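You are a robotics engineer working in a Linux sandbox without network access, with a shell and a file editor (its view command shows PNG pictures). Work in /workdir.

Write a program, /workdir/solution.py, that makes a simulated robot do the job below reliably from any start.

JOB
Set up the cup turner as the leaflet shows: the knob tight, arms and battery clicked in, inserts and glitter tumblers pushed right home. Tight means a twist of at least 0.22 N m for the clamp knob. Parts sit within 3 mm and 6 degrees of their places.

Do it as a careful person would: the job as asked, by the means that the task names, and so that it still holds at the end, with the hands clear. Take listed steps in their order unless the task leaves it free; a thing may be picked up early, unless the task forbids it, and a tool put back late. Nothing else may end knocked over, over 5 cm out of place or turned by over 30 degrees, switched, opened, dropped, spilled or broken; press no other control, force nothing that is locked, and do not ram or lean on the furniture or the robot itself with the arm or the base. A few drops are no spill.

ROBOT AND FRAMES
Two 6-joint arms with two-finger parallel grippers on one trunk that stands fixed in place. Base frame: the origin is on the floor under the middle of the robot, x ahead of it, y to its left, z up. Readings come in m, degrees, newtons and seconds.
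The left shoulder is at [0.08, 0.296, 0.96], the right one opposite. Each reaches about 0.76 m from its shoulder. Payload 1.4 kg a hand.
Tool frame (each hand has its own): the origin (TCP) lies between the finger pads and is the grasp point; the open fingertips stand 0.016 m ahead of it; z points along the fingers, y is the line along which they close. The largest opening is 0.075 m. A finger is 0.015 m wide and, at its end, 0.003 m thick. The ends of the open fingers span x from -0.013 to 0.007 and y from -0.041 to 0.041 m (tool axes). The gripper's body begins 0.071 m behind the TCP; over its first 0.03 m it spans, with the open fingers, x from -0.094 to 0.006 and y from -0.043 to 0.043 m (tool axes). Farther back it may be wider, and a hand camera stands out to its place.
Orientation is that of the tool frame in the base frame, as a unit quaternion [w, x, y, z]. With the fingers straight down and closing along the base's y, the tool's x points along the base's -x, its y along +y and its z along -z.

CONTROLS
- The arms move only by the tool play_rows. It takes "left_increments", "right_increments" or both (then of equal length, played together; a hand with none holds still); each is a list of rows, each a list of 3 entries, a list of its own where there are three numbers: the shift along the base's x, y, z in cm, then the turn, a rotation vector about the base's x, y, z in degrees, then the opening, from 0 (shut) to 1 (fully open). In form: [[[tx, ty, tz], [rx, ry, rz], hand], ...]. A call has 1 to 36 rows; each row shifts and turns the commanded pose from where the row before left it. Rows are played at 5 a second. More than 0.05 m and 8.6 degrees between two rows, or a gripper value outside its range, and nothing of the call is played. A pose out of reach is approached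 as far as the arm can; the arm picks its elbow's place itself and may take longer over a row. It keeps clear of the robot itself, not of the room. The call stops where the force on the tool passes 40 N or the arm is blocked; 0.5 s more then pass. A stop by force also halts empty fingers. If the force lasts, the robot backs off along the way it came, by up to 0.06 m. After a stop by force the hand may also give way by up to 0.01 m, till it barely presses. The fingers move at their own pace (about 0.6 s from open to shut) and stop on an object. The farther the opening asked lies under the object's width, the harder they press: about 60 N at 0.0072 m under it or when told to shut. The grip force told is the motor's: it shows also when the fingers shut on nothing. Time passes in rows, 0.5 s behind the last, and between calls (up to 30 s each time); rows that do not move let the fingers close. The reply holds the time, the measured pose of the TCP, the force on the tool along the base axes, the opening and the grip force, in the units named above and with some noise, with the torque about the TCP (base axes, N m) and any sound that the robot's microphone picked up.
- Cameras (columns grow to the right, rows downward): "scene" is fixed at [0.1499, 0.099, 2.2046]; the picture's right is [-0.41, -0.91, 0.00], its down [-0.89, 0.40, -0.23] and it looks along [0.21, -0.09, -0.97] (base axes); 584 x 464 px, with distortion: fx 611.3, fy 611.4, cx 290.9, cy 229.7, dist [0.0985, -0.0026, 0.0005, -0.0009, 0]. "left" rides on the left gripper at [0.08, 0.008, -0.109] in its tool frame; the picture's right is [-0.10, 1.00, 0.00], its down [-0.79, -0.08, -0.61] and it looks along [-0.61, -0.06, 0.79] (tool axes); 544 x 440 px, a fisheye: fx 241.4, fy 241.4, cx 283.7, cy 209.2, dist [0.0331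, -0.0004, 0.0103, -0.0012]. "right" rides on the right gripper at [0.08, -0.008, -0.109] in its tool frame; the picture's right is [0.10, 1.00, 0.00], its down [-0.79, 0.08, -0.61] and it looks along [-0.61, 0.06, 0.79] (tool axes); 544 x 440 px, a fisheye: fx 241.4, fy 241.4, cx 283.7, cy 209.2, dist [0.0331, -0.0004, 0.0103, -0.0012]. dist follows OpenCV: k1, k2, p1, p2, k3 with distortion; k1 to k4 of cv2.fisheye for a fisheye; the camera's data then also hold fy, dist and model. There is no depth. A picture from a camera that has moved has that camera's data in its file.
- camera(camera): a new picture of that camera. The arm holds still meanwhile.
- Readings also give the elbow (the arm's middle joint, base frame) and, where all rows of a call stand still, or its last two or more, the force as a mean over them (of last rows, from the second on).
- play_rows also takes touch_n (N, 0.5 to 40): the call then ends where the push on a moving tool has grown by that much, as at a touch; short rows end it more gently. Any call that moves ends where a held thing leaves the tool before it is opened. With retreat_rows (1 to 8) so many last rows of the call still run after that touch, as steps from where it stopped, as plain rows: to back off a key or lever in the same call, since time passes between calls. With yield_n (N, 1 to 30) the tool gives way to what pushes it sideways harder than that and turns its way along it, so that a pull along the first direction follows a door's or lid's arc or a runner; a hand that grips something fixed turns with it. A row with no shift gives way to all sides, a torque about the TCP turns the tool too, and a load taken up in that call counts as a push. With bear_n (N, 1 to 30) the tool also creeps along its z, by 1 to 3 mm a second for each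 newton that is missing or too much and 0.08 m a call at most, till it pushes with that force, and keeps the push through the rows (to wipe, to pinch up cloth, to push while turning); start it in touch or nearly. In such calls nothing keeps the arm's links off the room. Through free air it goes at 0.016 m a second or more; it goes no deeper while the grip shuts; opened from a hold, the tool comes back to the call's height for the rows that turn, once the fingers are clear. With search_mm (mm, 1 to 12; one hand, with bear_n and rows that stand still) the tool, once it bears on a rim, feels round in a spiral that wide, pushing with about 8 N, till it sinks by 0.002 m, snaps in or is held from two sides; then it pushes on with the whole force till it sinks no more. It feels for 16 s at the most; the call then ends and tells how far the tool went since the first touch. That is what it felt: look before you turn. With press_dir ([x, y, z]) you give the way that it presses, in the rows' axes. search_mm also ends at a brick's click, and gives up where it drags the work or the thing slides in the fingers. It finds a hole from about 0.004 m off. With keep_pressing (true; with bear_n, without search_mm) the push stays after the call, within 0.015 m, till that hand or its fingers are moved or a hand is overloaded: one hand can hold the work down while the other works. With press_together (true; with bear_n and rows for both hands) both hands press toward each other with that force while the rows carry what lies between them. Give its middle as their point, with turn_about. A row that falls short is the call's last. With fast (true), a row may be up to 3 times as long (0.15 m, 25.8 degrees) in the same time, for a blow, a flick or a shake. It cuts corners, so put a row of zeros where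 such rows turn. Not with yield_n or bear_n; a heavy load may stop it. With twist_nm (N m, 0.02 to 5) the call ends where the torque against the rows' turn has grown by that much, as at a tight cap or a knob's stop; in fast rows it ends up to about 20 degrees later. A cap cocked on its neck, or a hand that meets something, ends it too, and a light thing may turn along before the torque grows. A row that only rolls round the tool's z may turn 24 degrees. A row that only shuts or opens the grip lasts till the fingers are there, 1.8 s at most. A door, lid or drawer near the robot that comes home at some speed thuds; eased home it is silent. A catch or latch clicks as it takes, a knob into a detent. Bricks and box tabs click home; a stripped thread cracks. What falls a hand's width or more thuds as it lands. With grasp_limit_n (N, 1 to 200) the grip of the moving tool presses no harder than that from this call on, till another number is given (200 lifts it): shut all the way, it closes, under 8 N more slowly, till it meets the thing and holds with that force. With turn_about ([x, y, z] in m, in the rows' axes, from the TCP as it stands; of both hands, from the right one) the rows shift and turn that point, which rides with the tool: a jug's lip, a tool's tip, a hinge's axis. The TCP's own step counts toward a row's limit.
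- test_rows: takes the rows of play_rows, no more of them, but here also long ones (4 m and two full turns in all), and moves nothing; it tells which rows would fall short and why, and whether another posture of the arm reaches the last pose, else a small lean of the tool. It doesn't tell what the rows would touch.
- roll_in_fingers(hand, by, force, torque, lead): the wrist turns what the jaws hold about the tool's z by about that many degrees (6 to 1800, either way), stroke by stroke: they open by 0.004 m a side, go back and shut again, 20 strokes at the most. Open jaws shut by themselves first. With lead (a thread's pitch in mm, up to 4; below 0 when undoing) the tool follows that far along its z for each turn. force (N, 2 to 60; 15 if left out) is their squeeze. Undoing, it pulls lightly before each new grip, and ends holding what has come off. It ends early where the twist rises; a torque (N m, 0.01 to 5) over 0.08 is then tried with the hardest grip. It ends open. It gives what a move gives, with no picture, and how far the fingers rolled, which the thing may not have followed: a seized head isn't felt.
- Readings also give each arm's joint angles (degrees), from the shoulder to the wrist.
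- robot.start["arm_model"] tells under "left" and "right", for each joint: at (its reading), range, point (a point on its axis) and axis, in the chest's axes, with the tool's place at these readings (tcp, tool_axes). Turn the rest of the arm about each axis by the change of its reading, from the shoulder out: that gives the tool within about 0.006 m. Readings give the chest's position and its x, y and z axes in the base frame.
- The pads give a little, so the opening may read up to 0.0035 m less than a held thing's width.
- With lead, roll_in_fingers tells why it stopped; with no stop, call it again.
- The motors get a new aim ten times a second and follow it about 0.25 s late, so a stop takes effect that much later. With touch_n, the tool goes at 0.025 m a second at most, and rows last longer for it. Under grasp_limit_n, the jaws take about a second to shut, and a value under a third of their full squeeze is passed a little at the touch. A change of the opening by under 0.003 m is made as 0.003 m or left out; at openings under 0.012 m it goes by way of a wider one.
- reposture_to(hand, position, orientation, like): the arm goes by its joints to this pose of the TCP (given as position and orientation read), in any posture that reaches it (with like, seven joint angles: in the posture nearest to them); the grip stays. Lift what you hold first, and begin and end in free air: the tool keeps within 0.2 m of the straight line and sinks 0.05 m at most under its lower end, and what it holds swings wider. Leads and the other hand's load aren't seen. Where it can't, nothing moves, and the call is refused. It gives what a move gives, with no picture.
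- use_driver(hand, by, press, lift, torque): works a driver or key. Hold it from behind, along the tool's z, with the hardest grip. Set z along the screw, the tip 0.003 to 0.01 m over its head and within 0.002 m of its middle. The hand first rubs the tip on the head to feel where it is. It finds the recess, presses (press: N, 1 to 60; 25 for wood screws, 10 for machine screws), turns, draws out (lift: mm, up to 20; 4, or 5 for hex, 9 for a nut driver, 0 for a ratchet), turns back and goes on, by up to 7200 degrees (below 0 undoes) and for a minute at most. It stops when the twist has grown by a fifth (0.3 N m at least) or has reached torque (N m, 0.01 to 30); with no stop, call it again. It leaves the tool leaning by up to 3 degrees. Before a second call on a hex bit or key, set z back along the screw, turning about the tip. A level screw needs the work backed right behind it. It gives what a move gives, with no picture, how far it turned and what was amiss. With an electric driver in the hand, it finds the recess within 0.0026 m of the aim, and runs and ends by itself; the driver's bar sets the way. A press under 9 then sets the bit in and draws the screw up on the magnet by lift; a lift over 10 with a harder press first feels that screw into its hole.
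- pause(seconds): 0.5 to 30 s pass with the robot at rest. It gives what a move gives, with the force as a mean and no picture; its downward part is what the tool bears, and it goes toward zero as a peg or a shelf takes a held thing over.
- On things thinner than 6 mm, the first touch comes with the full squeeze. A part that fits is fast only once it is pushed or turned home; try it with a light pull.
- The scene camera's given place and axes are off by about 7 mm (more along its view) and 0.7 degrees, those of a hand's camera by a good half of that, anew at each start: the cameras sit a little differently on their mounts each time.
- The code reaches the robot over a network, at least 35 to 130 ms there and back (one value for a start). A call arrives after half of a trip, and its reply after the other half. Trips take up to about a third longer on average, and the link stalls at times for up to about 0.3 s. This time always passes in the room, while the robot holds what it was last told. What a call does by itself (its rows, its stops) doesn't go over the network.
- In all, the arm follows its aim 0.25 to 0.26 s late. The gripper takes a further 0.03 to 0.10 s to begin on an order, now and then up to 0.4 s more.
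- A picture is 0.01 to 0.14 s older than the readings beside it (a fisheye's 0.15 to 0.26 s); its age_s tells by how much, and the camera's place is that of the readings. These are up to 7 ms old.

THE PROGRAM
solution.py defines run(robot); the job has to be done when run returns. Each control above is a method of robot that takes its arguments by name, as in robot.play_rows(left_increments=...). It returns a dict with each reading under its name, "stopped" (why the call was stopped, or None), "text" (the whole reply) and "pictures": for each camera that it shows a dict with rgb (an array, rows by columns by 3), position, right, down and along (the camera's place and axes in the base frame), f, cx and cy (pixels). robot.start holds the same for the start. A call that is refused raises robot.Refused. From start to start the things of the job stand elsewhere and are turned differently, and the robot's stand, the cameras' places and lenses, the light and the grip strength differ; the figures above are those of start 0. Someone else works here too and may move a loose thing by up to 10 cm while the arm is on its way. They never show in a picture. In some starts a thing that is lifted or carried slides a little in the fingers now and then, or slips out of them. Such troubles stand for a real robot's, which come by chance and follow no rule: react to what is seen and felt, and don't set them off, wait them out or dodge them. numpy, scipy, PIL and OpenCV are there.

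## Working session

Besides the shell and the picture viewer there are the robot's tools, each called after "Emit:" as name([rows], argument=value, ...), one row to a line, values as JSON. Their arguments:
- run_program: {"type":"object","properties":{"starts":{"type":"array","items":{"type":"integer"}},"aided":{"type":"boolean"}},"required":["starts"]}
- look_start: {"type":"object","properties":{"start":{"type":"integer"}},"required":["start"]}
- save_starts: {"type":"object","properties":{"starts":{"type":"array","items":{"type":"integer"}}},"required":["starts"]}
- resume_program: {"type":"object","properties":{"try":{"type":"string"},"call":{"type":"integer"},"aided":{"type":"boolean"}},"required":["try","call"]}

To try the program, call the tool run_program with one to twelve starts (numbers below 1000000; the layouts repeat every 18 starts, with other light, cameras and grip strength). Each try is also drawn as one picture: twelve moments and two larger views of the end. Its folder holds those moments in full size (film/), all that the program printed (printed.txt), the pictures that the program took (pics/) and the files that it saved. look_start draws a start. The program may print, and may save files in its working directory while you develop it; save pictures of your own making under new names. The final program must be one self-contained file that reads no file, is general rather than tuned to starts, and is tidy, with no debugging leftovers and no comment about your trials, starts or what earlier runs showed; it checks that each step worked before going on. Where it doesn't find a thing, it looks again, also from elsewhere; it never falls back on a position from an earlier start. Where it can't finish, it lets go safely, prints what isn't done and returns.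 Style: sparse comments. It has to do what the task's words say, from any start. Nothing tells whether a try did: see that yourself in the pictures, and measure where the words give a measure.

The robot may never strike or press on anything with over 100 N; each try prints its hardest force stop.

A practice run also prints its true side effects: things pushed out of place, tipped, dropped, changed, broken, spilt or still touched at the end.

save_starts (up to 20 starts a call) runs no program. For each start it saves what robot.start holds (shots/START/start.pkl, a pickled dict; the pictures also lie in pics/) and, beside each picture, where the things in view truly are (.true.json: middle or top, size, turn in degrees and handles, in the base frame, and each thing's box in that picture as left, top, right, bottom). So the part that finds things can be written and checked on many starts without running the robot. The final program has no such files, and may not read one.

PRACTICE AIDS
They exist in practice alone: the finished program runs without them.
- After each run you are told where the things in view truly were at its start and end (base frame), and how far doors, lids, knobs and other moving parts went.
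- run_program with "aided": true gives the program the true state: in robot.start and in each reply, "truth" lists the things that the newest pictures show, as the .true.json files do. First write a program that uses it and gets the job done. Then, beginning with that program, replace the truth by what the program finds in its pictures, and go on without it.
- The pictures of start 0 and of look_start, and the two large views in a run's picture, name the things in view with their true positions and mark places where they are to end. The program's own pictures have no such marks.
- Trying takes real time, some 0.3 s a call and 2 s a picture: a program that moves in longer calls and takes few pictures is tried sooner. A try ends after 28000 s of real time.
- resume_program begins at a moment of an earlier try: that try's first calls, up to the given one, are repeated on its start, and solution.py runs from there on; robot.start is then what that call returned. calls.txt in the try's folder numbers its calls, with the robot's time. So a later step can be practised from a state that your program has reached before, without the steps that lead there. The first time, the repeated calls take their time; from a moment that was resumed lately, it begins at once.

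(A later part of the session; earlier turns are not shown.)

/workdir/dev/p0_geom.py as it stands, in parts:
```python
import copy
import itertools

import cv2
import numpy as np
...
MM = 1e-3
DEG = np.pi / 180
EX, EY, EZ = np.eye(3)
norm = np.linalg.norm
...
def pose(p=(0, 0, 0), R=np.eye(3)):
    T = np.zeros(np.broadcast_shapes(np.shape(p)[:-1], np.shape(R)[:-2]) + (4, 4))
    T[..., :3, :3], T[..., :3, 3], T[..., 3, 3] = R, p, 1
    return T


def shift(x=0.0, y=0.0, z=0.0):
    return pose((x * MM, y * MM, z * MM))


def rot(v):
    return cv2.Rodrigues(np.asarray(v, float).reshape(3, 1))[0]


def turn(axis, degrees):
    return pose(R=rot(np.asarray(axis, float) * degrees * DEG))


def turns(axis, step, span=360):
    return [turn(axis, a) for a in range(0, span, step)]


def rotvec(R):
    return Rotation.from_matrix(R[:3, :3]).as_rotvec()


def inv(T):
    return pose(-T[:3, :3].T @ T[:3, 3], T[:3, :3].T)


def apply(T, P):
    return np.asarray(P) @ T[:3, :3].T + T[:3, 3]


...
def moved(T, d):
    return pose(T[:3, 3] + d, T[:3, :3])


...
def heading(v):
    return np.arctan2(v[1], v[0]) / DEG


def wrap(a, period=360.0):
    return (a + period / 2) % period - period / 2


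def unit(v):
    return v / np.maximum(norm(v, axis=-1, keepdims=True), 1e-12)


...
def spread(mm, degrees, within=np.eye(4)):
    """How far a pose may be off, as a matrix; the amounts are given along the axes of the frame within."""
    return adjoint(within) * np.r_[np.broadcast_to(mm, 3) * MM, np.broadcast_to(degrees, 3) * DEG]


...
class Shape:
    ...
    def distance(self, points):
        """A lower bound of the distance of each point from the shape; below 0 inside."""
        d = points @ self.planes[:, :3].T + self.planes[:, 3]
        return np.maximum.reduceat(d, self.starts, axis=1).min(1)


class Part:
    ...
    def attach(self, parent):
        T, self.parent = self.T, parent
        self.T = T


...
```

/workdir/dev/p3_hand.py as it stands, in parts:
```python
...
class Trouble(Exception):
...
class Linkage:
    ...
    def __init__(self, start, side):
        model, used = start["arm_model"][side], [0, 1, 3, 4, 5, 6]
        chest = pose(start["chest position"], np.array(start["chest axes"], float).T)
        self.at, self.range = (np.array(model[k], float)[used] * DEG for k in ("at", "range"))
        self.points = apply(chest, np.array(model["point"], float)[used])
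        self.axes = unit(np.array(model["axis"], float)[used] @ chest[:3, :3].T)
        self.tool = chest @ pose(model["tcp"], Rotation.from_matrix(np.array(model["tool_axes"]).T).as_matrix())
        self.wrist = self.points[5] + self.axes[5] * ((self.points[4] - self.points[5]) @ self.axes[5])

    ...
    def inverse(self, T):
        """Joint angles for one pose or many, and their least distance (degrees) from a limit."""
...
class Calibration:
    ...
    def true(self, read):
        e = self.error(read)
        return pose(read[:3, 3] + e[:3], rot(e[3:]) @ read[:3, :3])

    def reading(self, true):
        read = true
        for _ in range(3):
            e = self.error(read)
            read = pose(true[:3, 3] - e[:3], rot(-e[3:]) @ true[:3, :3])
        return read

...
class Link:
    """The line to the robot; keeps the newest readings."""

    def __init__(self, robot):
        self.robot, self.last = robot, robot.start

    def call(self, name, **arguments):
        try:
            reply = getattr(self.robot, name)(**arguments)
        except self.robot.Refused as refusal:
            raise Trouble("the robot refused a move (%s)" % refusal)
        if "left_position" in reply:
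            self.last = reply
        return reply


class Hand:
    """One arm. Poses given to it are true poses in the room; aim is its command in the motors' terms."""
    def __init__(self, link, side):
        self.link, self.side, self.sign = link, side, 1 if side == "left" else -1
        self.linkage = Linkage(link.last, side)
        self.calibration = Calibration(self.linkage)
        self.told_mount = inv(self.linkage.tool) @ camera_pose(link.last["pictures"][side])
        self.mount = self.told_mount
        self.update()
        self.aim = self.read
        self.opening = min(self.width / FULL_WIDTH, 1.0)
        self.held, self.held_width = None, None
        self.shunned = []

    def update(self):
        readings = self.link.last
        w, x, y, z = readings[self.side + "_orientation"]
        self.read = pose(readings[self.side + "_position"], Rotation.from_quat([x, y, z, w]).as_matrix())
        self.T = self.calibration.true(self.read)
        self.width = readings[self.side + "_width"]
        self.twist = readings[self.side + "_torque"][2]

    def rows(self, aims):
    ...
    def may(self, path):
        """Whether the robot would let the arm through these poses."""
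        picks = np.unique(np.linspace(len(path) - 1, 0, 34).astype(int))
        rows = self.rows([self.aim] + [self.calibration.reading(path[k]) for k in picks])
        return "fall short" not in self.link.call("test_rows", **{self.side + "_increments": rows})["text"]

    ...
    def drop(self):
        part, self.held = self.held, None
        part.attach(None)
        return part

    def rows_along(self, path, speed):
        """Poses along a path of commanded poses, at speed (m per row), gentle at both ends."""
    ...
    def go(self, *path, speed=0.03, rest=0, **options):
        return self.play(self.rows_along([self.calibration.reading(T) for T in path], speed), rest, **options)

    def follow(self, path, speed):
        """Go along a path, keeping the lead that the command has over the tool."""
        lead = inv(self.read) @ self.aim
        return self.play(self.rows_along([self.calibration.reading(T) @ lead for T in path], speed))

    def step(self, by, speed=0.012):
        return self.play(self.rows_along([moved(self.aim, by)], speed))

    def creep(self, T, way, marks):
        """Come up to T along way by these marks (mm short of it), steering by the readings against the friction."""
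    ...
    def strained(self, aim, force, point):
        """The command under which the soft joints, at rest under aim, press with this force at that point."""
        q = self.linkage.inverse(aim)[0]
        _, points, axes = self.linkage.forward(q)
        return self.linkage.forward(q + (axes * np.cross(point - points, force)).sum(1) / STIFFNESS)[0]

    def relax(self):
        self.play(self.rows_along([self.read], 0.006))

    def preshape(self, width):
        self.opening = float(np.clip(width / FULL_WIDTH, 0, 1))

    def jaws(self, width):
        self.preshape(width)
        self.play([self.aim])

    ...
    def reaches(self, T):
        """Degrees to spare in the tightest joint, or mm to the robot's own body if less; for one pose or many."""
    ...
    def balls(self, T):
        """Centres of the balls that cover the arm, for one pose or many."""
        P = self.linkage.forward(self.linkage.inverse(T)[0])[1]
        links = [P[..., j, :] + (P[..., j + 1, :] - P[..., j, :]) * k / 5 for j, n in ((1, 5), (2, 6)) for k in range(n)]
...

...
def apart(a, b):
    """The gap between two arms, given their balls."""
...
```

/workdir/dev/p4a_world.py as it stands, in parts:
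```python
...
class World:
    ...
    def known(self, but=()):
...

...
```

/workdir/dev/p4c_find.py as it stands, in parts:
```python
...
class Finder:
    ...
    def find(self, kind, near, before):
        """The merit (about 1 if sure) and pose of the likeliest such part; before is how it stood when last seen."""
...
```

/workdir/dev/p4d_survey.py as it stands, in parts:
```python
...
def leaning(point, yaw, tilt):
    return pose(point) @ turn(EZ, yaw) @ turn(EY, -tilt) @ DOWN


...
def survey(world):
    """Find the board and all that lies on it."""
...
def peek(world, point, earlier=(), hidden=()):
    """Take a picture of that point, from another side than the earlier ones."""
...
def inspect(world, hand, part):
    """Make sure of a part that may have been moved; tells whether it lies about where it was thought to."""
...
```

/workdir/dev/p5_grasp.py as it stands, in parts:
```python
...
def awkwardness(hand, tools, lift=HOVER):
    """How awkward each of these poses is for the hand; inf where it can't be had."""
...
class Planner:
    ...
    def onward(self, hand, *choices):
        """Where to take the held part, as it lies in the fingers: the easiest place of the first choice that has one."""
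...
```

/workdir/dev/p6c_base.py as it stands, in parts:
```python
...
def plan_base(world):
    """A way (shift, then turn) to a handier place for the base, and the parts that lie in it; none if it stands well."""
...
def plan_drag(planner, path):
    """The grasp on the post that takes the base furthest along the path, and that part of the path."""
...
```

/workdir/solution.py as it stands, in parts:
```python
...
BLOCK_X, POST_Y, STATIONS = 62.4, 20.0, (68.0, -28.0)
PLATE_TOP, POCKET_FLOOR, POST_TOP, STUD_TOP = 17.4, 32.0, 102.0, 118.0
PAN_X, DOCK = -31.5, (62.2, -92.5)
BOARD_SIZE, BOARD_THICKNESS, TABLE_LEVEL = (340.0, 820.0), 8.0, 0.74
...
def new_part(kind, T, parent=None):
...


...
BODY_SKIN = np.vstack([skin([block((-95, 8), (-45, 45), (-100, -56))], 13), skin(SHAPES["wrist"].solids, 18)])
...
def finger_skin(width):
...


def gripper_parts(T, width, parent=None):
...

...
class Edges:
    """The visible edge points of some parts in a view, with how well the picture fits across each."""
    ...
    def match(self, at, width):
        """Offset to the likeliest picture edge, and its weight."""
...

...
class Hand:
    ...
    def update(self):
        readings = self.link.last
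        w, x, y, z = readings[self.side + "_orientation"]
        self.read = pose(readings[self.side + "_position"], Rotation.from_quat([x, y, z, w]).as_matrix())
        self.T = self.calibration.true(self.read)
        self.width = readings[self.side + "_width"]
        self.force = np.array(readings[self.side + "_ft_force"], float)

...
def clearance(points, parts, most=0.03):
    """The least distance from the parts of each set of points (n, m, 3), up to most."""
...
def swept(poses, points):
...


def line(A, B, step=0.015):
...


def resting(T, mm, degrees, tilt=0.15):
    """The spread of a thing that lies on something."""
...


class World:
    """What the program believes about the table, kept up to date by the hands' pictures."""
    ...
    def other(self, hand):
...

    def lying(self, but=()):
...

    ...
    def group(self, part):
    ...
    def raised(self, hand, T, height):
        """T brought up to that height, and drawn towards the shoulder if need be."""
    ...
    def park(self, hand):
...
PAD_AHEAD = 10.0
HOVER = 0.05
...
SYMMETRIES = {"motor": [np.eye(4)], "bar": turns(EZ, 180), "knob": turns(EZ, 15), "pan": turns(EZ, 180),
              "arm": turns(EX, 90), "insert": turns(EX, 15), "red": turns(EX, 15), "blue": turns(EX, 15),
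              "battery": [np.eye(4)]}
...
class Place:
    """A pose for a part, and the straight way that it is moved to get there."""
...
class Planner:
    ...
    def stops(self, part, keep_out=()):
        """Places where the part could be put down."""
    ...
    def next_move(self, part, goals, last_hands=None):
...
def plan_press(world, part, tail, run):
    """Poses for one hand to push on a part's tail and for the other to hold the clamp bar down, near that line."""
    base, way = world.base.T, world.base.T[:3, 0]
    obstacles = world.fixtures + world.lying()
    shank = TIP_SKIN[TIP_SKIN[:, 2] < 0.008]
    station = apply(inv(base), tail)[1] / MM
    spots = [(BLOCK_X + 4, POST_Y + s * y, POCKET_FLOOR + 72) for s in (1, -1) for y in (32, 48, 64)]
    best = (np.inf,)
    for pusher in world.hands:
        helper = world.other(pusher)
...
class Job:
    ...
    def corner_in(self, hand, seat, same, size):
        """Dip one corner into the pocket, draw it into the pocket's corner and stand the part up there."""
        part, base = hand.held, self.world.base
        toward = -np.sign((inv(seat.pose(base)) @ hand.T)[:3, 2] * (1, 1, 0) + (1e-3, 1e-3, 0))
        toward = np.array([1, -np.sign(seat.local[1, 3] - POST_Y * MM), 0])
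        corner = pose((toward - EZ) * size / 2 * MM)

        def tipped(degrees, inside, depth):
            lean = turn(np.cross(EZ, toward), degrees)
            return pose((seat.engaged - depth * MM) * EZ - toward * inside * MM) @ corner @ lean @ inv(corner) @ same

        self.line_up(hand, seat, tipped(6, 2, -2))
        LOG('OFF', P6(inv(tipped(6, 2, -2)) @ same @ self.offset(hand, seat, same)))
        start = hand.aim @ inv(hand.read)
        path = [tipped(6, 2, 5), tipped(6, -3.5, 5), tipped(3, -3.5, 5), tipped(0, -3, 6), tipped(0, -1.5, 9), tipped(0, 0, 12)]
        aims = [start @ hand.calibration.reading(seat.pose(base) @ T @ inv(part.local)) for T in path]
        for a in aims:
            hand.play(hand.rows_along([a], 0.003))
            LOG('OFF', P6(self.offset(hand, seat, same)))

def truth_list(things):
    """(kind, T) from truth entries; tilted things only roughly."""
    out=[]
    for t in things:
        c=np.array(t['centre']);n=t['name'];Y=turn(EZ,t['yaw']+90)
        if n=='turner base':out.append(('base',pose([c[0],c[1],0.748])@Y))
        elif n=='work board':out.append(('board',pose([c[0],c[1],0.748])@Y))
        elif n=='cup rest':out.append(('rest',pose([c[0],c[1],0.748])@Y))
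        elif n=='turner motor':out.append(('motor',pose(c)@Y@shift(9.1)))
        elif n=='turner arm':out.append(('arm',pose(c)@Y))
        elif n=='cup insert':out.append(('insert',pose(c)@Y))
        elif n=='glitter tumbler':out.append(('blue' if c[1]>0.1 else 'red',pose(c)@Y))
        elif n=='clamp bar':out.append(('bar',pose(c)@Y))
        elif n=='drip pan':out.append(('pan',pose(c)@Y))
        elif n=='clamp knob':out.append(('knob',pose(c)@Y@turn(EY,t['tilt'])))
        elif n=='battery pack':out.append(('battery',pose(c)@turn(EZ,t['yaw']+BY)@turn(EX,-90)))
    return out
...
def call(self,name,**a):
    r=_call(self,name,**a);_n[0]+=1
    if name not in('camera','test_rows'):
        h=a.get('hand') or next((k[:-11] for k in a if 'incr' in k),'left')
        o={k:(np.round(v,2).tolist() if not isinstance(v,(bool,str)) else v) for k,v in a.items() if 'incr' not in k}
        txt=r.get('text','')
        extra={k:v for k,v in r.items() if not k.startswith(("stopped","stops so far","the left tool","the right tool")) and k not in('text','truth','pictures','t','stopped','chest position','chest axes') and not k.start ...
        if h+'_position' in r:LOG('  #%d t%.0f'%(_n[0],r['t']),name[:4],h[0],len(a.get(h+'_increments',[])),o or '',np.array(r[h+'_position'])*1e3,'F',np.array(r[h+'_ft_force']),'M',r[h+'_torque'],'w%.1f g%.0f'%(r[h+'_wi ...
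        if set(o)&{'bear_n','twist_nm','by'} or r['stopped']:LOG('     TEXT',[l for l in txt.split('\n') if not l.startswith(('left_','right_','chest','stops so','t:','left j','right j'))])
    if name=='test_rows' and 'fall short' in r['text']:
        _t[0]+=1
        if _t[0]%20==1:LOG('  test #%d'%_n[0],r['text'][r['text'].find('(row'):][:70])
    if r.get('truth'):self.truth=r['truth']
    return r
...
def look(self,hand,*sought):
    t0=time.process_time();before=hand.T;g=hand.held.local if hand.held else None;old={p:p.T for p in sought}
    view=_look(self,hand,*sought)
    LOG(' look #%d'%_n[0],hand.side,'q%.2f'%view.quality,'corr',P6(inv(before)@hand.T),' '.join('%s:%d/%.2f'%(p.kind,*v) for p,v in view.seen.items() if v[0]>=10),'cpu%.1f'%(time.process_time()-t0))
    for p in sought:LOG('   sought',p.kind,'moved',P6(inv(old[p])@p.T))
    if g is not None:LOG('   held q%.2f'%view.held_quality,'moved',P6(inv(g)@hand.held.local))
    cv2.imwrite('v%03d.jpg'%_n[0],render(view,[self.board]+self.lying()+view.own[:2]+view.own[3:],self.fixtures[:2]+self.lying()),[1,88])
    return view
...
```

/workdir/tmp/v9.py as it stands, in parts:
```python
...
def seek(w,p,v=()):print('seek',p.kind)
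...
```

```bash
cd /workdir && cp -r dev bak/dev_e && python3 - <<'E'
s=open('dev/p3_hand.py').read()
s=s.replace('''    """The line to the robot; keeps the newest readings."""

    def __init__(self, robot):
        self.robot, self.last = robot, robot.start
''','''    """The line to the robot; keeps the newest readings, and whether a catch was heard to take."""

    def __init__(self, robot):
        self.robot, self.last, self.clicked = robot, robot.start, False
''')
s=s.replace('''            self.last = reply
        return reply
''','''            self.last = reply
        for sound in re.findall("snap|click|pop", str(reply.get("heard"))):
            self.clicked = sound != "pop"
        return reply
''')
s=s.replace('''        self.twist = readings[self.side + "_torque"][2]
''','''        self.load, self.twist = norm(readings[self.side + "_ft_force"]), readings[self.side + "_torque"][2]
''')
open('dev/p3_hand.py','w').write(s)
s=open('dev/p0_geom.py').read()
s=s.replace("import itertools\n","import itertools\nimport re\n")
open('dev/p0_geom.py','w').write(s)
E
cat > dev/p6a_seats.py <<'E'

# ---------------------------------------------------------------- where the parts belong

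SHAFT_Z, BAR_TOP = POCKET_FLOOR + 40, POCKET_FLOOR + 72
ARM_X = -15.2
INSERT_X = ARM_X - 2.6 - 26
TUMBLER_X = INSERT_X - 26 - 4 + 50
AXLE = ("arm", "insert", "red", "blue")


class Seat:
    """A part's place on the base and the way it goes in. It slides in over the length engaged (mm), the last
    of which (catch) it has to be screwed or snapped; on is the seat that it hangs on."""

    def __init__(self, base, name, kind, at, way, engaged, catch=0.0, on=None):
        self.base, self.name, self.kind, self.local, self.way, self.on = base, name, kind, shift(*at), way, on
        self.engaged, self.catch = engaged * MM, catch * MM
        self.part, self.fast, self.presses = None, False, 0

    @property
    def T(self):
        if self.on is None:
            return self.base.T @ self.local
        return self.on.part.T @ inv(self.on.nearest(self.on.part.T)) @ inv(self.on.local) @ self.local

    @property
    def direction(self):
        return self.T[:3, :3] @ self.way

    def nearest(self, T):
        """Of the turns with which the part fits here, the one nearest to the pose T."""
        same = np.array(ALIKE.get(self.kind, [np.eye(4)]) if self.kind != "knob" else turns(EZ, 2))
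        return same[(same[:, :3, :3] * (inv(self.T) @ T)[:3, :3]).sum((1, 2)).argmax()]

    def offsets(self):
        """How far the part is short of home and beside its way (m), and how far it is turned (degrees)."""
        off = inv(self.T) @ self.part.T @ inv(self.nearest(self.part.T))
        along = off[:3, 3] @ self.way
        return -along, norm(off[:3, 3] - along * self.way), norm(rotvec(off)) / DEG

    def places(self):
        T, way = self.T, self.direction
        return [Place(T @ same, way, self.engaged + 0.012, True) for same in SYMMETRIES[self.kind]]


def seats(base):
    """The leaflet's steps 2 to 9, in order."""
    def pair(name, kinds, x, z, *entry, on=(None, None)):
        return [Seat(base, side + name, kind, (x, y, z), *entry, on=under)
                for side, kind, y, under in zip(("left ", "right "), kinds, STATIONS, on)]

    motors = pair("motor", ["motor"] * 2, BLOCK_X, POCKET_FLOOR + 31, -EZ, 14)
    bar = Seat(base, "clamp bar", "bar", (BLOCK_X, POST_Y, BAR_TOP - 5), -EZ, 8)
    knob = Seat(base, "clamp knob", "knob", (BLOCK_X, POST_Y, BAR_TOP + 10.5), -EZ, 14, 5.5)
    pans = pair("drip pan", ["pan"] * 2, PAN_X, PLATE_TOP + 8.5, -EZ, 2)
    arms = pair("arm", ["arm"] * 2, ARM_X, SHAFT_Z, EX, 17, 2.3, on=motors)
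    inserts = pair("insert", ["insert"] * 2, INSERT_X, SHAFT_Z, EX, 50, on=arms)
    tumblers = pair("tumbler", ["red", "blue"], TUMBLER_X, SHAFT_Z, EX, 96, on=inserts)
    battery = Seat(base, "battery", "battery", (*DOCK, PLATE_TOP + 21), -EZ, 12, 2.5)
    return motors + [bar, knob] + pans + arms + inserts + tumblers + [battery]
E
cat > dev/p6b_push.py <<'E'

# ---------------------------------------------------------------- pushing and turning

TIPS = 0.008
TIP_SKIN = np.vstack([finger_skin(TIPS), BODY_SKIN])
FLEX = 0.45 * MM  # per newton: the give that the motors' readings don't show


def touching(point, way, yaw, tilt, roll):
    """The tool's pose when the foremost corner of its fingertips, going along way, has come level with the point."""
    T = leaning(point, yaw, tilt) @ turn(EZ, roll) @ shift(z=-16)
    return moved(T, -way * ((apply(T, TIP_SKIN[TIP_SKIN[:, 2] > 0.015]) - point) @ way).max())


class Push:
    """A straight push from where the hand is. The command is bent so that the force doesn't tilt the soft wrist.
    A brace is the other hand's push that holds the work meanwhile."""

    def __init__(self, hand, way, point, brace=None):
        self.hand, self.way, self.point, self.brace = hand, way, point, brace
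        self.rest, self.origin = hand.aim, hand.T[:3, 3]
        self.give = (hand.strained(hand.aim, way, point) - hand.aim)[:3, 3] @ way
        self.depth, self.force, self.going = 0.0, 0.0, 1.0

    def aim(self, also=0):
        at = self.way * self.depth
        return self.hand.strained(moved(self.rest, at), self.way * self.force + also, self.point + at)

    def play(self, detour=(), speed=0.004):
        """Carry out the push; what the tool falls short of its depth goes into the force."""
        beside = self.brace and (self.brace.hand, self.brace.aim(-0.4 * self.force * self.way))
        aims = [moved(self.aim(), by) for by in detour] or self.hand.rows_along([self.aim()], speed)
        self.hand.play(aims, beside=beside)
        short = self.depth - (self.hand.T[:3, 3] - self.origin) @ self.way
        self.depth, self.force = self.depth - short, self.force + short / self.give

    def advance(self, step):
        """Go a step further, or push the harder if the last step gained nothing."""
        before = self.depth
        self.depth += self.going * step
        self.force += (1 - self.going) * step / self.give
        self.play()
        self.going = float(np.clip((self.depth - before) / step, 0, 1))
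        LOG("    push %.1f/%.1f/%.0f" % (self.depth / MM, self.force, self.hand.load))

    def until(self, force, depth, newtons=1.5):
        """Advance, by steps of about so many newtons, up to a force, a depth or a click."""
        while self.force < force and self.depth < depth and self.hand.load < 34 and not self.hand.link.clicked:
            self.advance(np.clip(newtons * self.give, 0.0015, 0.006))

    def circle(self, radius):
        """Run round a circle while pressing, to find a hole or to free a jam."""
        across = radius * unit(np.cross(self.way, EY))
        self.play([rot(self.way * a * DEG) @ across for a in range(0, 361, 40)] + [np.zeros(3)])
        self.going = 1.0
        LOG("    circle %.1f/%.1f" % (self.depth / MM, self.force))

    def ease(self, back=0.0):
        self.depth, self.force = self.depth - back - FLEX * max(self.force, 0), 0.0
        self.play(speed=0.008)


def best_poses(hand, options, stroke, obstacles):
    """Of the fingertip poses and their costs, those that the hand can have with these shifts, the best first."""
    poses, cost = map(np.array, zip(*options))
    shifted = [poses + pose(by) - np.eye(4) for by in stroke]
    room = np.min([hand.reaches(T) for T in shifted], 0)
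    cost = np.where(room > 8, cost + 10 / np.maximum(room, 1), np.inf)
    for T in hand.shunned:
        cost += 2 * (norm(poses[:, :3, 3] - T[:3, 3], axis=1) < 0.012) * ((poses[:, :3, :3] * T[:3, :3]).sum((1, 2)) > 2.85)
    order = np.argsort(cost)[:min(400, np.isfinite(cost).sum())]
    if len(order):
        shank = TIP_SKIN[TIP_SKIN[:, 2] < 0.008]
        order = order[np.min([clearance(swept(T[order], shank), obstacles) for T in shifted], 0) > 3 * MM]
    return poses[order], cost[order]


def plan_press(world, seat, tail, run):
    """Poses for one hand to push on a part's tail and for the other to hold the clamp bar down, near that line."""
    way, station = seat.direction, seat.local[1, 3] / MM
    obstacles = world.fixtures + world.lying()
    beside = [part for part in obstacles if not (part.parent is world.base and part.kind in AXLE
                                                 and abs(part.local[1, 3] / MM - station) < 20)]
    holds = [(touching(apply(world.base.T, np.array((BLOCK_X + 4, POST_Y + y, BAR_TOP)) * MM), -EZ, yaw, tilt, roll),
              abs(POST_Y + y - station) / 40 + tilt / 40)
             for y in (-64, -48, -32, 32, 48, 64) for yaw in range(-90, 91, 15) for tilt in (0, 15, 30, 45) for roll in (-30, 0, 30)]
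    pushes = [(touching(tail, way, heading(way) + yaw, tilt, roll), abs(yaw) / 60 + abs(tilt - 50) / 20 + abs(roll) / 60)
              for yaw in range(-60, 61, 15) for tilt in (38, 45, 52, 60) for roll in (-30, 0, 30)]
    pushes = [(T, cost) for T, cost in pushes if seat.part.shape.distance(apply(inv(seat.part.T) @ T, TIP_SKIN[TIP_SKIN[:, 2] < 0.008])).min() > 0.5 * MM]
    stroke, best = (-0.016 * way, (run + 0.004) * way), (np.inf,)
    for pusher in world.hands:
        helper = world.other(pusher)
        held, hold_cost = best_poses(helper, holds, (0 * EZ, 0.025 * EZ), obstacles)
        for T, push_cost in list(zip(*best_poses(pusher, pushes, stroke, beside)))[:10 * bool(len(held))]:
            ends = [moved(T, by) for by in stroke]
            bulk = [part for end in ends for part in gripper_parts(end, TIPS) + [new_part("wrist", end)]]
            room = np.minimum(clearance(swept(held, TIP_SKIN), bulk, 0.05), apart(helper.balls(held), pusher.balls(ends[1])))
            cost = push_cost + np.where(room > 0.022, hold_cost - 20 * room, np.inf)
            if cost.min() < best[0]:
                best = cost.min(), pusher, T, held[cost.argmin()]
    if np.isinf(best[0]):
        raise Trouble("there is no way to push the %s home" % seat.name)
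    return best[1:]


def plan_top_press(world, part, top):
    """The hand and its pose to press down on a part with the fingertips."""
    options = [(touching(top, -EZ, yaw, tilt, 0), tilt / 20) for yaw in range(-90, 91, 15) for tilt in (0, 10, 20, 30, 40)]
    found = [(cost, k, T) for k, hand in enumerate(world.hands)
             for T, cost in zip(*best_poses(hand, options, (-0.004 * EZ, 0.03 * EZ), world.fixtures + world.lying([part])))]
    if not found:
        raise Trouble("there is no way to press on the " + part.kind)
    _, k, T = min(found, key=lambda option: option[0])
    return world.hands[k], T


def stroke(axis, grasp, first, last, sink=0.0):
    """The tool's poses as it turns the grasp about the axis, sinking on the way."""
    shares = np.linspace(0, 1, int(abs(last - first) / 6) + 2)
    return np.array([axis @ shift(z=-sink * s) @ turn(EZ, first + s * (last - first)) @ grasp for s in shares])


def plan_turning(world, axis):
    """A hand, a grasp across the knob's flats and the angle through which it can be turned clockwise."""
    options = []
    for hand, yaw, tilt, span in itertools.product(world.hands, range(0, 360, 60), range(-40, 41, 10), (120, 60)):
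        grasp = leaning((0, 0, 0), yaw, tilt) @ shift(z=-PAD_AHEAD)
        tools = stroke(axis, grasp, 0, -span)
        if np.abs(np.diff(hand.linkage.inverse(tools)[0], axis=0)).max() < 20 * DEG:
            options.append((awkwardness(hand, tools, 0.03).max() + abs(tilt) / 30 + 2 * (span == 60), len(options), hand, grasp, span))
    for cost, _, hand, grasp, span in sorted(options):
        points = swept(stroke(axis, grasp, 0, -span), np.vstack([finger_skin(0.045), BODY_SKIN]))
        if np.isfinite(cost) and clearance(points, world.fixtures + [p for p in world.lying() if p.kind != "knob"]).min() > 3 * MM:
            return hand, grasp, span
    raise Trouble("there is no way to turn the knob")
E
cat > dev/p7_job.py <<'E'

# ---------------------------------------------------------------- handling parts

def squeezed(local, grasp):
    """A part's pose in the hand once the pads have squared and centred it."""
    point = apply(local @ grasp, (0, 0, PAD_AHEAD * MM))
    return pose(point * (1, 0, 1), rot(np.cross((local @ grasp)[:3, 1], EY))) @ pose(-point) @ local


class Handler:
    """Takes parts up, carries them and puts them down."""

    def __init__(self, world):
        self.world, self.planner, self.base = world, Planner(world), world.base

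    def grip(self, part, move):
        """Shut the hand on a part; tells False if the part turns out to lie elsewhere."""
        world, hand = self.world, move.hand

        def tool():
            return moved(part.T @ move.grasp, move.aside * EX)

        world.park(world.other(hand))
        hand.preshape(move.width + 2 * move.room)
        hand.shunned.append(tool())
        world.travel(hand, moved(tool(), HOVER * EZ))
        found = inspect(world, hand, part)
        if found:
            hand.creep(tool(), -EZ, (35, 22, 12))
            part.slack = resting(part.T, 1.5, 1.5, 0.1 if part is self.base else 1)
            found = world.look(hand, part).seen[part][1] > 0.35 or inspect(world, hand, part)
        if found:
            hand.creep(tool(), -EZ, (5, 1.5, 0))
            hand.jaws(0)
            LOG("GRIP", part.kind, "%.1f of %.1f" % (hand.width / MM, move.width / MM), P6(inv(tool()) @ hand.T))
            if abs(hand.width - move.width) > (5 * MM if move.width > 6 * MM else 3 * MM) or hand.width < 0.4 * MM:
                part.lost = True
                raise Trouble("the %s hand missed the %s" % (hand.side, part.kind))
            hand.hold(part)
        hand.shunned.pop()
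        return found

    def take(self, part, move):
        hand = move.hand
        if self.grip(part, move):
            part.local = squeezed(part.local, move.grasp)
            if part.kind == "knob" and (hand.width > 30.6 * MM) != (move.width > 31 * MM):
                part.local = part.local @ turn(EZ, 30)
            part.slack = spread((1.5, 1.0, 1.5), (2, 3, 2), inv(part.local))
            hand.step(HOVER * EZ, speed=0.015)
            self.world.look(hand)

    def release(self, hand, room, parent=None):
        hand.jaws(hand.width + 2 * room + 1 * MM)
        part = hand.drop()
        part.attach(parent)
        hand.step(HOVER * EZ)
        return part

    def put(self, hand, place, room):
        world, part = self.world, hand.held
        LOG("PUT", part.kind, P6(inv(world.board.T) @ place.T), describe(place.T @ inv(part.local)))
        world.travel(hand, moved(place.T @ inv(part.local), 0.03 * EZ))
        world.look(hand)
        hand.creep(place.T @ inv(part.local), -EZ, (18, 10, 5, 1.5, -1.5))
        self.release(hand, room)
        part.T = place.T
        inspect(world, hand, part)

    def fetch(self, part, goals):
        """Get a part into a hand that can take it to one of the goals; gives the hand, that place and its room."""
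        for _ in range(8):
            planned = []
            if part.lost:
                seek(self.world, part)
            if not isinstance(part.parent, Hand):
                move = self.planner.next_move(part, goals())
                planned = [move.place] * (not move.place.final)
                self.take(part, move)
            if isinstance(part.parent, Hand):
                hand = part.parent
                place, room = self.planner.onward(hand, lambda: planned, goals, lambda: self.planner.stops(part))
                if place.final:
                    return hand, place, room
                self.put(hand, place, room)
        raise Trouble("the %s can't be got hold of" % part.kind)

    def set_aside(self, part, keep_out=()):
        self.put(*self.fetch(part, lambda: self.planner.stops(part, keep_out, True)))

    def drag_base(self, path):
        """Slide the base along the path by its post, with some of its weight taken up."""
        move, path = plan_drag(self.planner, path)
        LOG("DRAG", move.hand.side, describe(self.base.T @ move.grasp), len(path), P6(inv(self.world.board.T) @ path[-1]))
        if self.grip(self.base, move):
            hand, grasp = move.hand, inv(self.base.local)
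            hand.step(0.007 * EZ, speed=0.004)
            lift = (hand.T @ inv(grasp))[2, 3] - path[0][2, 3]
            hand.follow([moved(T @ grasp, lift * EZ) for T in path], 0.01)
            hand.step(-0.007 * EZ, speed=0.004)
            hand.relax()
            self.release(hand, move.room)
            self.base.T = path[-1]
            inspect(self.world, hand, self.base)
            LOG("DRAGGED", P6(inv(self.world.board.T) @ self.base.T))

    def arrange_base(self):
        """Bring the base to where both hands can work on it, clearing its way first."""
        for _ in range(10):
            path, blocking = plan_base(self.world)
            if blocking:
                self.set_aside(blocking[0], [new_part("base", T) for T in path[::4] + path[-1:]])
            elif path:
                self.drag_base(path)
            else:
                break

    def watch(self, hand, *sought):
        """Look at the base and these parts; it is trouble if the base has been moved."""
        self.base.slack = resting(self.base.T, 1.5, 0.8, 0.05)
        view = self.world.look(hand, self.base, *sought)
        if view.seen[self.base][1] < 0.4 and not inspect(self.world, hand, self.base):
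            raise Trouble("the base has been moved")
        return view


# ---------------------------------------------------------------- the job

POCKETED = {"motor": (49.6, 46, 62), "battery": (44, 30, 42)}
TIGHT = 0.36


class Job(Handler):
    def __init__(self, world):
        super().__init__(world)
        self.seats, self.entering = seats(self.base), None

    def line_up(self, hand, seat, aim):
        """Bring the held part to aim, given in its seat's frame, looking on the way."""
        part, under = hand.held, [seat.on.part] if seat.on else []

        def tool():
            return seat.T @ aim @ inv(part.local)

        self.world.park(self.world.other(hand))
        self.world.travel(hand, moved(tool(), -0.016 * seat.direction + 0.025 * EZ))
        self.watch(hand)
        hand.go(moved(tool(), -0.018 * seat.direction), speed=0.012)
        for marks in ((13, 9.5, 6.5), (4.5, 3, 1.5, 0)):
            self.watch(hand, *under)
            hand.creep(tool(), seat.direction, marks)
        LOG("LINED", seat.name, P6(inv(seat.T @ aim) @ part.T), describe(hand.T))

    def corner_in(self, hand, seat):
        """Dip one corner into the pocket, draw it into the pocket's corner and stand the part up there."""
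        toward = np.array([1, -np.sign(seat.local[1, 3] - POST_Y * MM), 0])
        corner = pose((toward - EZ) * POCKETED[seat.kind] / 2 * MM)

        def tipped(degrees, inside, depth):
            lean = corner @ turn(np.cross(EZ, toward), degrees) @ inv(corner)
            return pose((seat.engaged - depth * MM) * EZ - toward * inside * MM) @ lean

        self.line_up(hand, seat, tipped(6, 2, -2))
        self.entering = seat
        for stage in ((6, 2, 5), (6, -3.5, 5), (3, -3.5, 5), (0, -3, 6), (0, -1.5, 8), (0, 0, 9)):
            if stage == (6, 2, 5):
                lead = hand.aim @ inv(hand.read)
            hand.play(hand.rows_along([lead @ hand.calibration.reading(seat.T @ tipped(*stage) @ inv(hand.held.local))], 0.003))
            LOG("  stage", stage, P6(inv(seat.T) @ hand.held.T))

    def slide(self, hand, seat):
        """Push the held part in lightly, circling where it meets a rim; tells whether it went in."""
        push, limit = Push(hand, seat.direction, seat.part.T[:3, 3]), 4.5 if seat.kind in AXLE else 8.0
        travel = seat.offsets()[0]
        for radius in (2, 3.5, 5, 0):
            push.until(limit, travel + 8 * MM, 1.5 if seat.kind in AXLE else 3)
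            if travel - push.depth + FLEX * push.force < seat.catch + 4 * MM or not radius:
                break
            push.circle(radius * MM)
        if seat.kind == "battery" and push.depth > travel - 6 * MM:
            push.until(24, travel + 20 * MM, 4)
        push.ease()
        self.watch(hand)
        short = seat.offsets()[0]
        LOG("SLID", seat.name, "travel %.1f" % (travel / MM), "offsets %.1f %.1f %.1f" % tuple(np.divide(seat.offsets(), (MM, MM, 1))))
        return short < max(seat.catch + 4 * MM, seat.engaged - 0.015)

    def insert(self, seat):
        hand, place, room = self.fetch(seat.part, seat.places)
        self.world.link.clicked = False
        if seat.kind in POCKETED:
            self.corner_in(hand, seat)
        else:
            self.line_up(hand, seat, pose(-(seat.engaged + 2 * MM) * seat.way, (inv(seat.T) @ place.T)[:3, :3]))
            self.entering = seat
        if not self.slide(hand, seat):
            hand.step(-seat.direction * (seat.engaged - seat.offsets()[0] + 0.018), speed=0.006)
            self.entering = None
            raise Trouble("the %s didn't go in" % seat.name)
        self.entering, seat.fast, seat.presses = None, self.world.link.clicked, 0
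        self.release(hand, room, self.base)
        self.examine(seat, hand)

    def examine(self, seat, hand):
        """Measure how a part sits; one that isn't in its seat is loose again."""
        part, along = seat.part, np.abs(seat.way)
        same = seat.nearest(part.T)
        part.T = seat.T @ pose(-seat.way * max(seat.offsets()[0], 0)) @ same
        part.slack = spread(2.5 * along + (0.4 if seat.kind in AXLE else 1.5) * (1 - along), 0.5 + 8 * along * (seat.kind == "knob")
                            if seat.kind in AXLE + ("knob",) else 1.5, inv(same))
        count, quality = self.watch(hand, part).seen[part]
        if quality < 0.35:
            part.attach(None)
            inspect(self.world, hand, part)
        short, aside, angle = seat.offsets()
        inside = short < max(seat.catch + 3 * MM, seat.engaged - 0.012) and aside < 2.6 * MM and angle < 5
        part.attach(self.base if inside else None)
        LOG("SITS", seat.name, count, "%.2f" % quality, "offsets %.1f %.1f %.1f" % (short / MM, aside / MM, angle), inside, seat.fast)

    def tighten(self, seat):
        """Screw the knob down in strokes, and at last by small steps till the twist has risen enough."""
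        world, knob = self.world, seat.part
        phase = turn(EZ, heading(knob.local[:3, 0]))

        def axis():
            return seat.T @ shift(z=7.5) @ phase

        hand, grasp, span = plan_turning(world, axis())
        LOG("TURN", hand.side, describe(axis() @ grasp), span)
        world.park(world.other(hand))
        hand.preshape(0.044)
        hand.shunned.append(axis() @ grasp)
        world.travel(hand, moved(axis() @ grasp, 0.03 * EZ))
        free, wary = [], False
        for count in range(3600 // span):
            if count % 4 == 0:
                knob.slack = spread((0.3, 0.3, 1.5), (0.3, 0.3, 8))
                self.watch(hand, knob)
            hand.creep(axis() @ grasp, -EZ, (12, 4, 0) if count == 0 else (0,))
            hand.jaws(0)
            if not 0.025 < hand.width < 0.036:
                raise Trouble("the hand missed the knob")
            lead, start = inv(hand.read) @ hand.aim, hand.T

            def aims(first, last):
                return [hand.calibration.reading(T) @ lead for T in stroke(axis(), grasp, first, last, 1.5)[1:]]

            def turned():
                return wrap(heading(start[:3, 1]) - heading(hand.T[:3, 1]))

            twists = []
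            if not wary:
                wary = bool(hand.play(hand.rows_along(aims(0, -span), 0.02), twist_nm=0.2)["stopped"])
                free += [hand.twist] * (not wary)
            for angle in np.arange(max(turned(), 0) + 4, span + 12, 3) if wary else ():
                hand.play(hand.rows_along(aims(1 - angle, -angle), 0.02), rest=1)
                twists.append(hand.twist - np.median(free[-5:] or [0.1]))
                seat.fast = len(twists) > 2 and np.median(twists[-3:]) > TIGHT
                if seat.fast:
                    break
            LOG("  stroke", count, "w%.1f" % (hand.width / MM), "turned %.0f" % turned(), "Mz %.2f" % hand.twist, *["%.2f" % t for t in twists])
            wary, angle = wary and np.median(twists[-3:] or [1]) > 0.1, turned()
            knob.local = moved(knob.local, -EZ * np.clip(seat.offsets()[0], 0, angle / 360 * MM)) @ turn(EZ, -angle)
            if twists:
                hand.relax()
            hand.jaws(0.044)
            if seat.fast:
                break
            phase = phase @ turn(EZ, wrap(-angle, 60))
            hand.go(*stroke(axis(), grasp, -angle - wrap(-angle, 60), 0), speed=0.02)
        hand.shunned.pop()
        hand.step(HOVER * EZ)
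        self.examine(seat, hand)

    def touch(self, hand, tool, way, *sought):
        """Bring the fingertips to just short of tool(), the pose in which they touch."""
        hand.preshape(TIPS)
        hand.shunned.append(tool())
        self.world.travel(hand, moved(tool(), -0.018 * way))
        self.watch(hand, *sought)
        hand.creep(tool(), way, (12, 8, 4.5))
        hand.shunned.pop()
        return apply(hand.T, (0, 0, 0.016))

    def push_home(self, seat):
        """Push a part onto its axle with the fingertips, while the other hand holds the turner down."""
        world, part = self.world, seat.part
        tail = apply(part.T, (part.shape.corners[:, 0].min(), 0, 0)) + 0.014 * EZ * (seat.kind == "insert")
        run = max(seat.offsets()[0], 0)
        hand, tool, hold = plan_press(world, seat, tail, run)
        LOG("PRESS", hand.side, describe(tool), describe(hold), P6(inv(self.base.T) @ hold))
        helper, tool, hold = world.other(hand), inv(part.T) @ tool, inv(self.base.T) @ hold
        world.park(hand)
        brace = Push(helper, -EZ, self.touch(helper, lambda: self.base.T @ hold, -EZ))
        brace.until(27, 0.03, 6)
        push = Push(hand, seat.direction, self.touch(hand, lambda: part.T @ tool, seat.direction), brace)
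        push.until(27 if seat.catch else 16, run + 0.035, 2.8)
        self.pressed(seat, push)
        brace.ease()
        helper.step(0.04 * EZ)
        hand.step(0.035 * EZ - 0.01 * seat.direction)
        self.examine(seat, hand)

    def press_down(self, seat):
        part = seat.part
        hand, tool = plan_top_press(self.world, part, apply(part.T, (0, 0, part.shape.corners[:, 2].max())))
        LOG("PRESS", hand.side, describe(tool))
        tool = inv(part.T) @ tool
        self.world.park(self.world.other(hand))
        push = Push(hand, -EZ, self.touch(hand, lambda: part.T @ tool, -EZ))
        push.until(34, 0.035, 4)
        self.pressed(seat, push)
        hand.step(0.035 * EZ)
        self.examine(seat, hand)

    def pressed(self, seat, push):
        """End a push. A catch that stays silent under two hard pushes had taken before."""
        seat.presses += push.force > (22 if seat.catch else 12) or push.hand.load > 33
        seat.fast = self.world.link.clicked or seat.presses > bool(seat.catch)
        self.world.link.clicked = False
        push.ease(0.005)
        seat.part.T = moved(seat.part.T, seat.direction * seat.offsets()[0] * seat.fast)

    def home(self, seat):
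        if seat.part is None or seat.part.parent is not self.base:
            return False
        if seat.catch:
            return seat.fast and seat.offsets()[0] < 2.5 * MM
        return seat.offsets()[0] < (1.5 if seat.kind in AXLE and not seat.fast else 3) * MM

    def work_on(self, seat):
        if seat.part.parent is not self.base:
            if seat.kind in ("motor", "bar") and not isinstance(seat.part.parent, Hand):
                self.arrange_base()
            self.insert(seat)
        elif seat.kind == "knob":
            self.tighten(seat)
        elif seat.kind in AXLE:
            self.push_home(seat)
        else:
            self.press_down(seat)

    def recover(self, seat, failures):
        """Free the hands after trouble, and find out how things stand."""
        world, entering, self.entering = self.world, self.entering, None
        for hand in world.hands:
            if hand.held and (entering or hand.held is self.base):
                hand.relax()
                self.release(hand, 5 * MM, entering and self.base)
            elif hand.T[2, 3] < TABLE_LEVEL + 0.17:
                if not hand.held and hand.opening == 0:
                    hand.jaws(hand.width + 0.012)
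                hand.go(world.raised(hand, hand.T, hand.T[2, 3] + 0.04), speed=0.01)
        hand = peek(world, apply(self.base.T, (0, 0, 0.04)), hidden=world.group(self.base))
        if hand:
            inspect(world, hand, self.base)
            if seat.part.parent is self.base:
                self.examine(seat, hand)
        for hand in world.hands:
            if hand.held and (failures % 3 == 0 or hand.held is not seat.part):
                hand.shunned.append(seat.T @ seat.nearest(hand.held.T) @ inv(hand.held.local))
                self.put(hand, *self.planner.onward(hand, lambda: self.planner.stops(hand.held)))
        for part in world.parts:
            if part.lost:
                seek(world, part)

    def mount(self, seat):
        taken = [other.part for other in self.seats]
        loose = [part for part in self.world.parts if part.kind == seat.kind and part not in taken]
        seat.part = seat.part or max(loose, key=lambda part: part.T[1, 3])
        failures, shaken = 0, False
        for _ in range(16):
            try:
                if shaken:
                    self.recover(seat, failures)
                shaken = False
                if self.home(seat):
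                    LOG("HOME", seat.name)
                    return
                self.work_on(seat)
            except Trouble as trouble:
                print("%s: %s" % (seat.name, trouble))
                LOG("TROUBLE", seat.name, trouble)
                failures, shaken = failures + 1, True
        raise Trouble("the %s could not be fitted" % seat.name)

    def finish(self):
        """Put down what is held and take both hands out of the way."""
        for hand in self.world.hands:
            try:
                if hand.held:
                    self.put(hand, *self.planner.onward(hand, lambda: self.planner.stops(hand.held)))
                self.world.park(hand)
            except Trouble as trouble:
                print(trouble)


def run(robot):
    world = World(robot)
    TRUTH(world, "start")
    try:
        survey(world)
    except Trouble as trouble:
        print("Nothing is done:", trouble)
        return
    job = Job(world)
    try:
        for seat in job.seats:
            job.mount(seat)
    except Trouble as trouble:
        print("Stopped:", trouble)
    job.finish()
    left = [seat.name for seat in job.seats if not job.home(seat)]
    print("Not done: " + ", ".join(left) if left else "The cup turner is set up.")
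    TRUTH(world, "end")
E
cat > dev/lab.py <<'E'

import pickle,time,sys,traceback
_f=open('log.txt','w')
np.set_printoptions(precision=1,suppress=True,linewidth=200)
def LOG(*a): print(*a,file=_f,flush=True)
def P6(T): return '[%s|%s]'%(' '.join('%.1f'%v for v in T[:3,3]*1e3),' '.join('%.1f'%v for v in rotvec(T)/DEG))
def describe(T):
    z=T[:3,2];return 't%d/y%d'%(np.degrees(np.arccos(-z[2])),heading(-T[:3,0]))
def render(view,parts,scene,sc=2):
    im=cv2.resize((view.smooth[...,::-1]*255).astype(np.uint8),None,fx=sc,fy=sc,interpolation=cv2.INTER_CUBIC)
    e=Edges(view,parts,scene,4)
    if e.count:
        off,w=e.match(np.zeros(e.count),1.0)
        for (u,v),ww in zip(e.uv,w/np.maximum(e.weight,1e-6)):
            cv2.circle(im,(int(((u+.5)*sc-.5)*8),int(((v+.5)*sc-.5)*8)),6,(0,255,0) if ww>0.25 else (0,0,255),-1,cv2.LINE_AA,3)
    return np.ascontiguousarray(im[::-1,::-1])
_call=Link.call;_n=[0];_t=[0]
def call(self,name,**a):
    r=_call(self,name,**a);_n[0]+=1
    if name not in('camera','test_rows'):
        h=a.get('hand') or next((k[:-11] for k in a if 'incr' in k),'left')
        o={k:(np.round(v,2).tolist() if not isinstance(v,(bool,str)) else v) for k,v in a.items() if 'incr' not in k}
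        extra={k:v for k,v in r.items() if not k.startswith(("stopped","stops so far","the left tool","the right tool")) and k not in('text','truth','pictures','t','stopped','chest position','chest axes') and not k.startswith(('left_','right_','left j','right j'))}
        if h+'_position' in r:LOG('  #%d t%.0f'%(_n[0],r['t']),name[:4],h[0],len(a.get(h+'_increments',[])),o or '',np.array(r[h+'_position'])*1e3,'F',np.array(r[h+'_ft_force']),'M',r[h+'_torque'],'w%.1f g%.0f'%(r[h+'_width']*1e3,r[h+'_grip_force']),r['stopped'] or '',extra or '')
    if name=='test_rows' and 'fall short' in r['text']:
        _t[0]+=1
        if _t[0]%20==1:LOG('  test #%d'%_n[0],r['text'][r['text'].find('(row'):][:70])
    if name=='camera':self.truth=r.get('truth') or []
    return r
Link.call=call
NAMES={'base':'turner base','motor':'turner motor','bar':'clamp bar','knob':'clamp knob','pan':'drip pan','arm':'turner arm','insert':'cup insert','red':'glitter tumbler','blue':'glitter tumbler','battery':'battery pack','rest':'cup rest'}
def true_base(w):
    b=[t for t in getattr(w.link,'truth',[]) if t['name']=='turner base']
    if b:return pose(b[0]['centre'])@turn(EZ,b[0]['yaw']+90)@shift(z=-59)
def against_truth(w,p):
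    c=apply(p.T,p.shape.centre);ts=[t for t in getattr(w.link,'truth',[]) if t['name']==NAMES[p.kind]]
    if not ts:return ''
    B=true_base(w)
    if B is not None and p is not w.base and norm(c-w.base.T[:3,3])<0.2:
        c=apply(inv(w.base.T),c);t=min(ts,key=lambda t:norm(apply(inv(B),t['centre'])-c));e=apply(inv(B),t['centre'])
        return 'true(base) %s err %s t%s'%(e*1e3,(c-e)*1e3,t['tilt'])
    t=min(ts,key=lambda t:norm(t['centre']-c));return 'err %s y%s t%s'%((c-t['centre'])*1e3,t['yaw'],t['tilt'])
_look=World.look
def look(self,hand,*sought):
    t0=time.process_time();before=hand.T;g=hand.held.local if hand.held else None;old={p:p.T for p in sought}
    view=_look(self,hand,*sought)
    LOG(' look #%d'%_n[0],hand.side,'q%.2f'%view.quality,'corr',P6(inv(before)@hand.T),' '.join('%s:%d/%.2f'%(p.kind,*v) for p,v in view.seen.items() if v[0]>=10),'cpu%.1f'%(time.process_time()-t0))
    for p in sought:LOG('   sought',p.kind,'q%.2f'%view.seen.get(p,(0,0))[1],'moved',P6(inv(old[p])@p.T),against_truth(self,p))
    if g is not None:LOG('   held q%.2f'%view.held_quality,'moved',P6(inv(g)@hand.held.local),against_truth(self,hand.held))
    cv2.imwrite('v%04d.jpg'%_n[0],render(view,[self.board]+self.known()+view.own[:2]+view.own[3:],self.fixtures[:2]+self.known()),[1,80])
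    return view
World.look=look
def TRUTH(w,tag):
    if 'truth' not in w.link.robot.start:return
    w.link.call('camera',camera='scene');B=true_base(w)
    if B is not None:LOG('TRUTH',tag,P6(B),'; '.join('%s %s y%.0f t%s'%(t['name'].split()[-1],(apply(inv(B),t['centre'])*1e3).round(),wrap(t['yaw']+90-heading(B[:3,0])),t['tilt']) for t in w.link.truth))
_run=run
def run(robot):
    try:_run(robot)
    except Exception:
        LOG('CRASH',traceback.format_exc());raise
    finally:LOG('END cpu %.0f calls %d'%(time.process_time(),_n[0]))
E
cat > dev/build.sh <<'E'
#!/bin/bash
# dev build with logging
cd /workdir; cat dev/p[0-7]*.py dev/lab.py "$@" > solution.py; python3 -m pyflakes solution.py 2>/dev/null | grep -v "imported but\|redefinition" ; python3 -m py_compile solution.py
E
chmod +x dev/build.sh; dev/build.sh; python3 -c "import pyflakes" 
```

```text
Traceback (most recent call last):
  File "<string>", line 1, in <module>
    import pyflakes
ModuleNotFoundError: No module named 'pyflakes'
```

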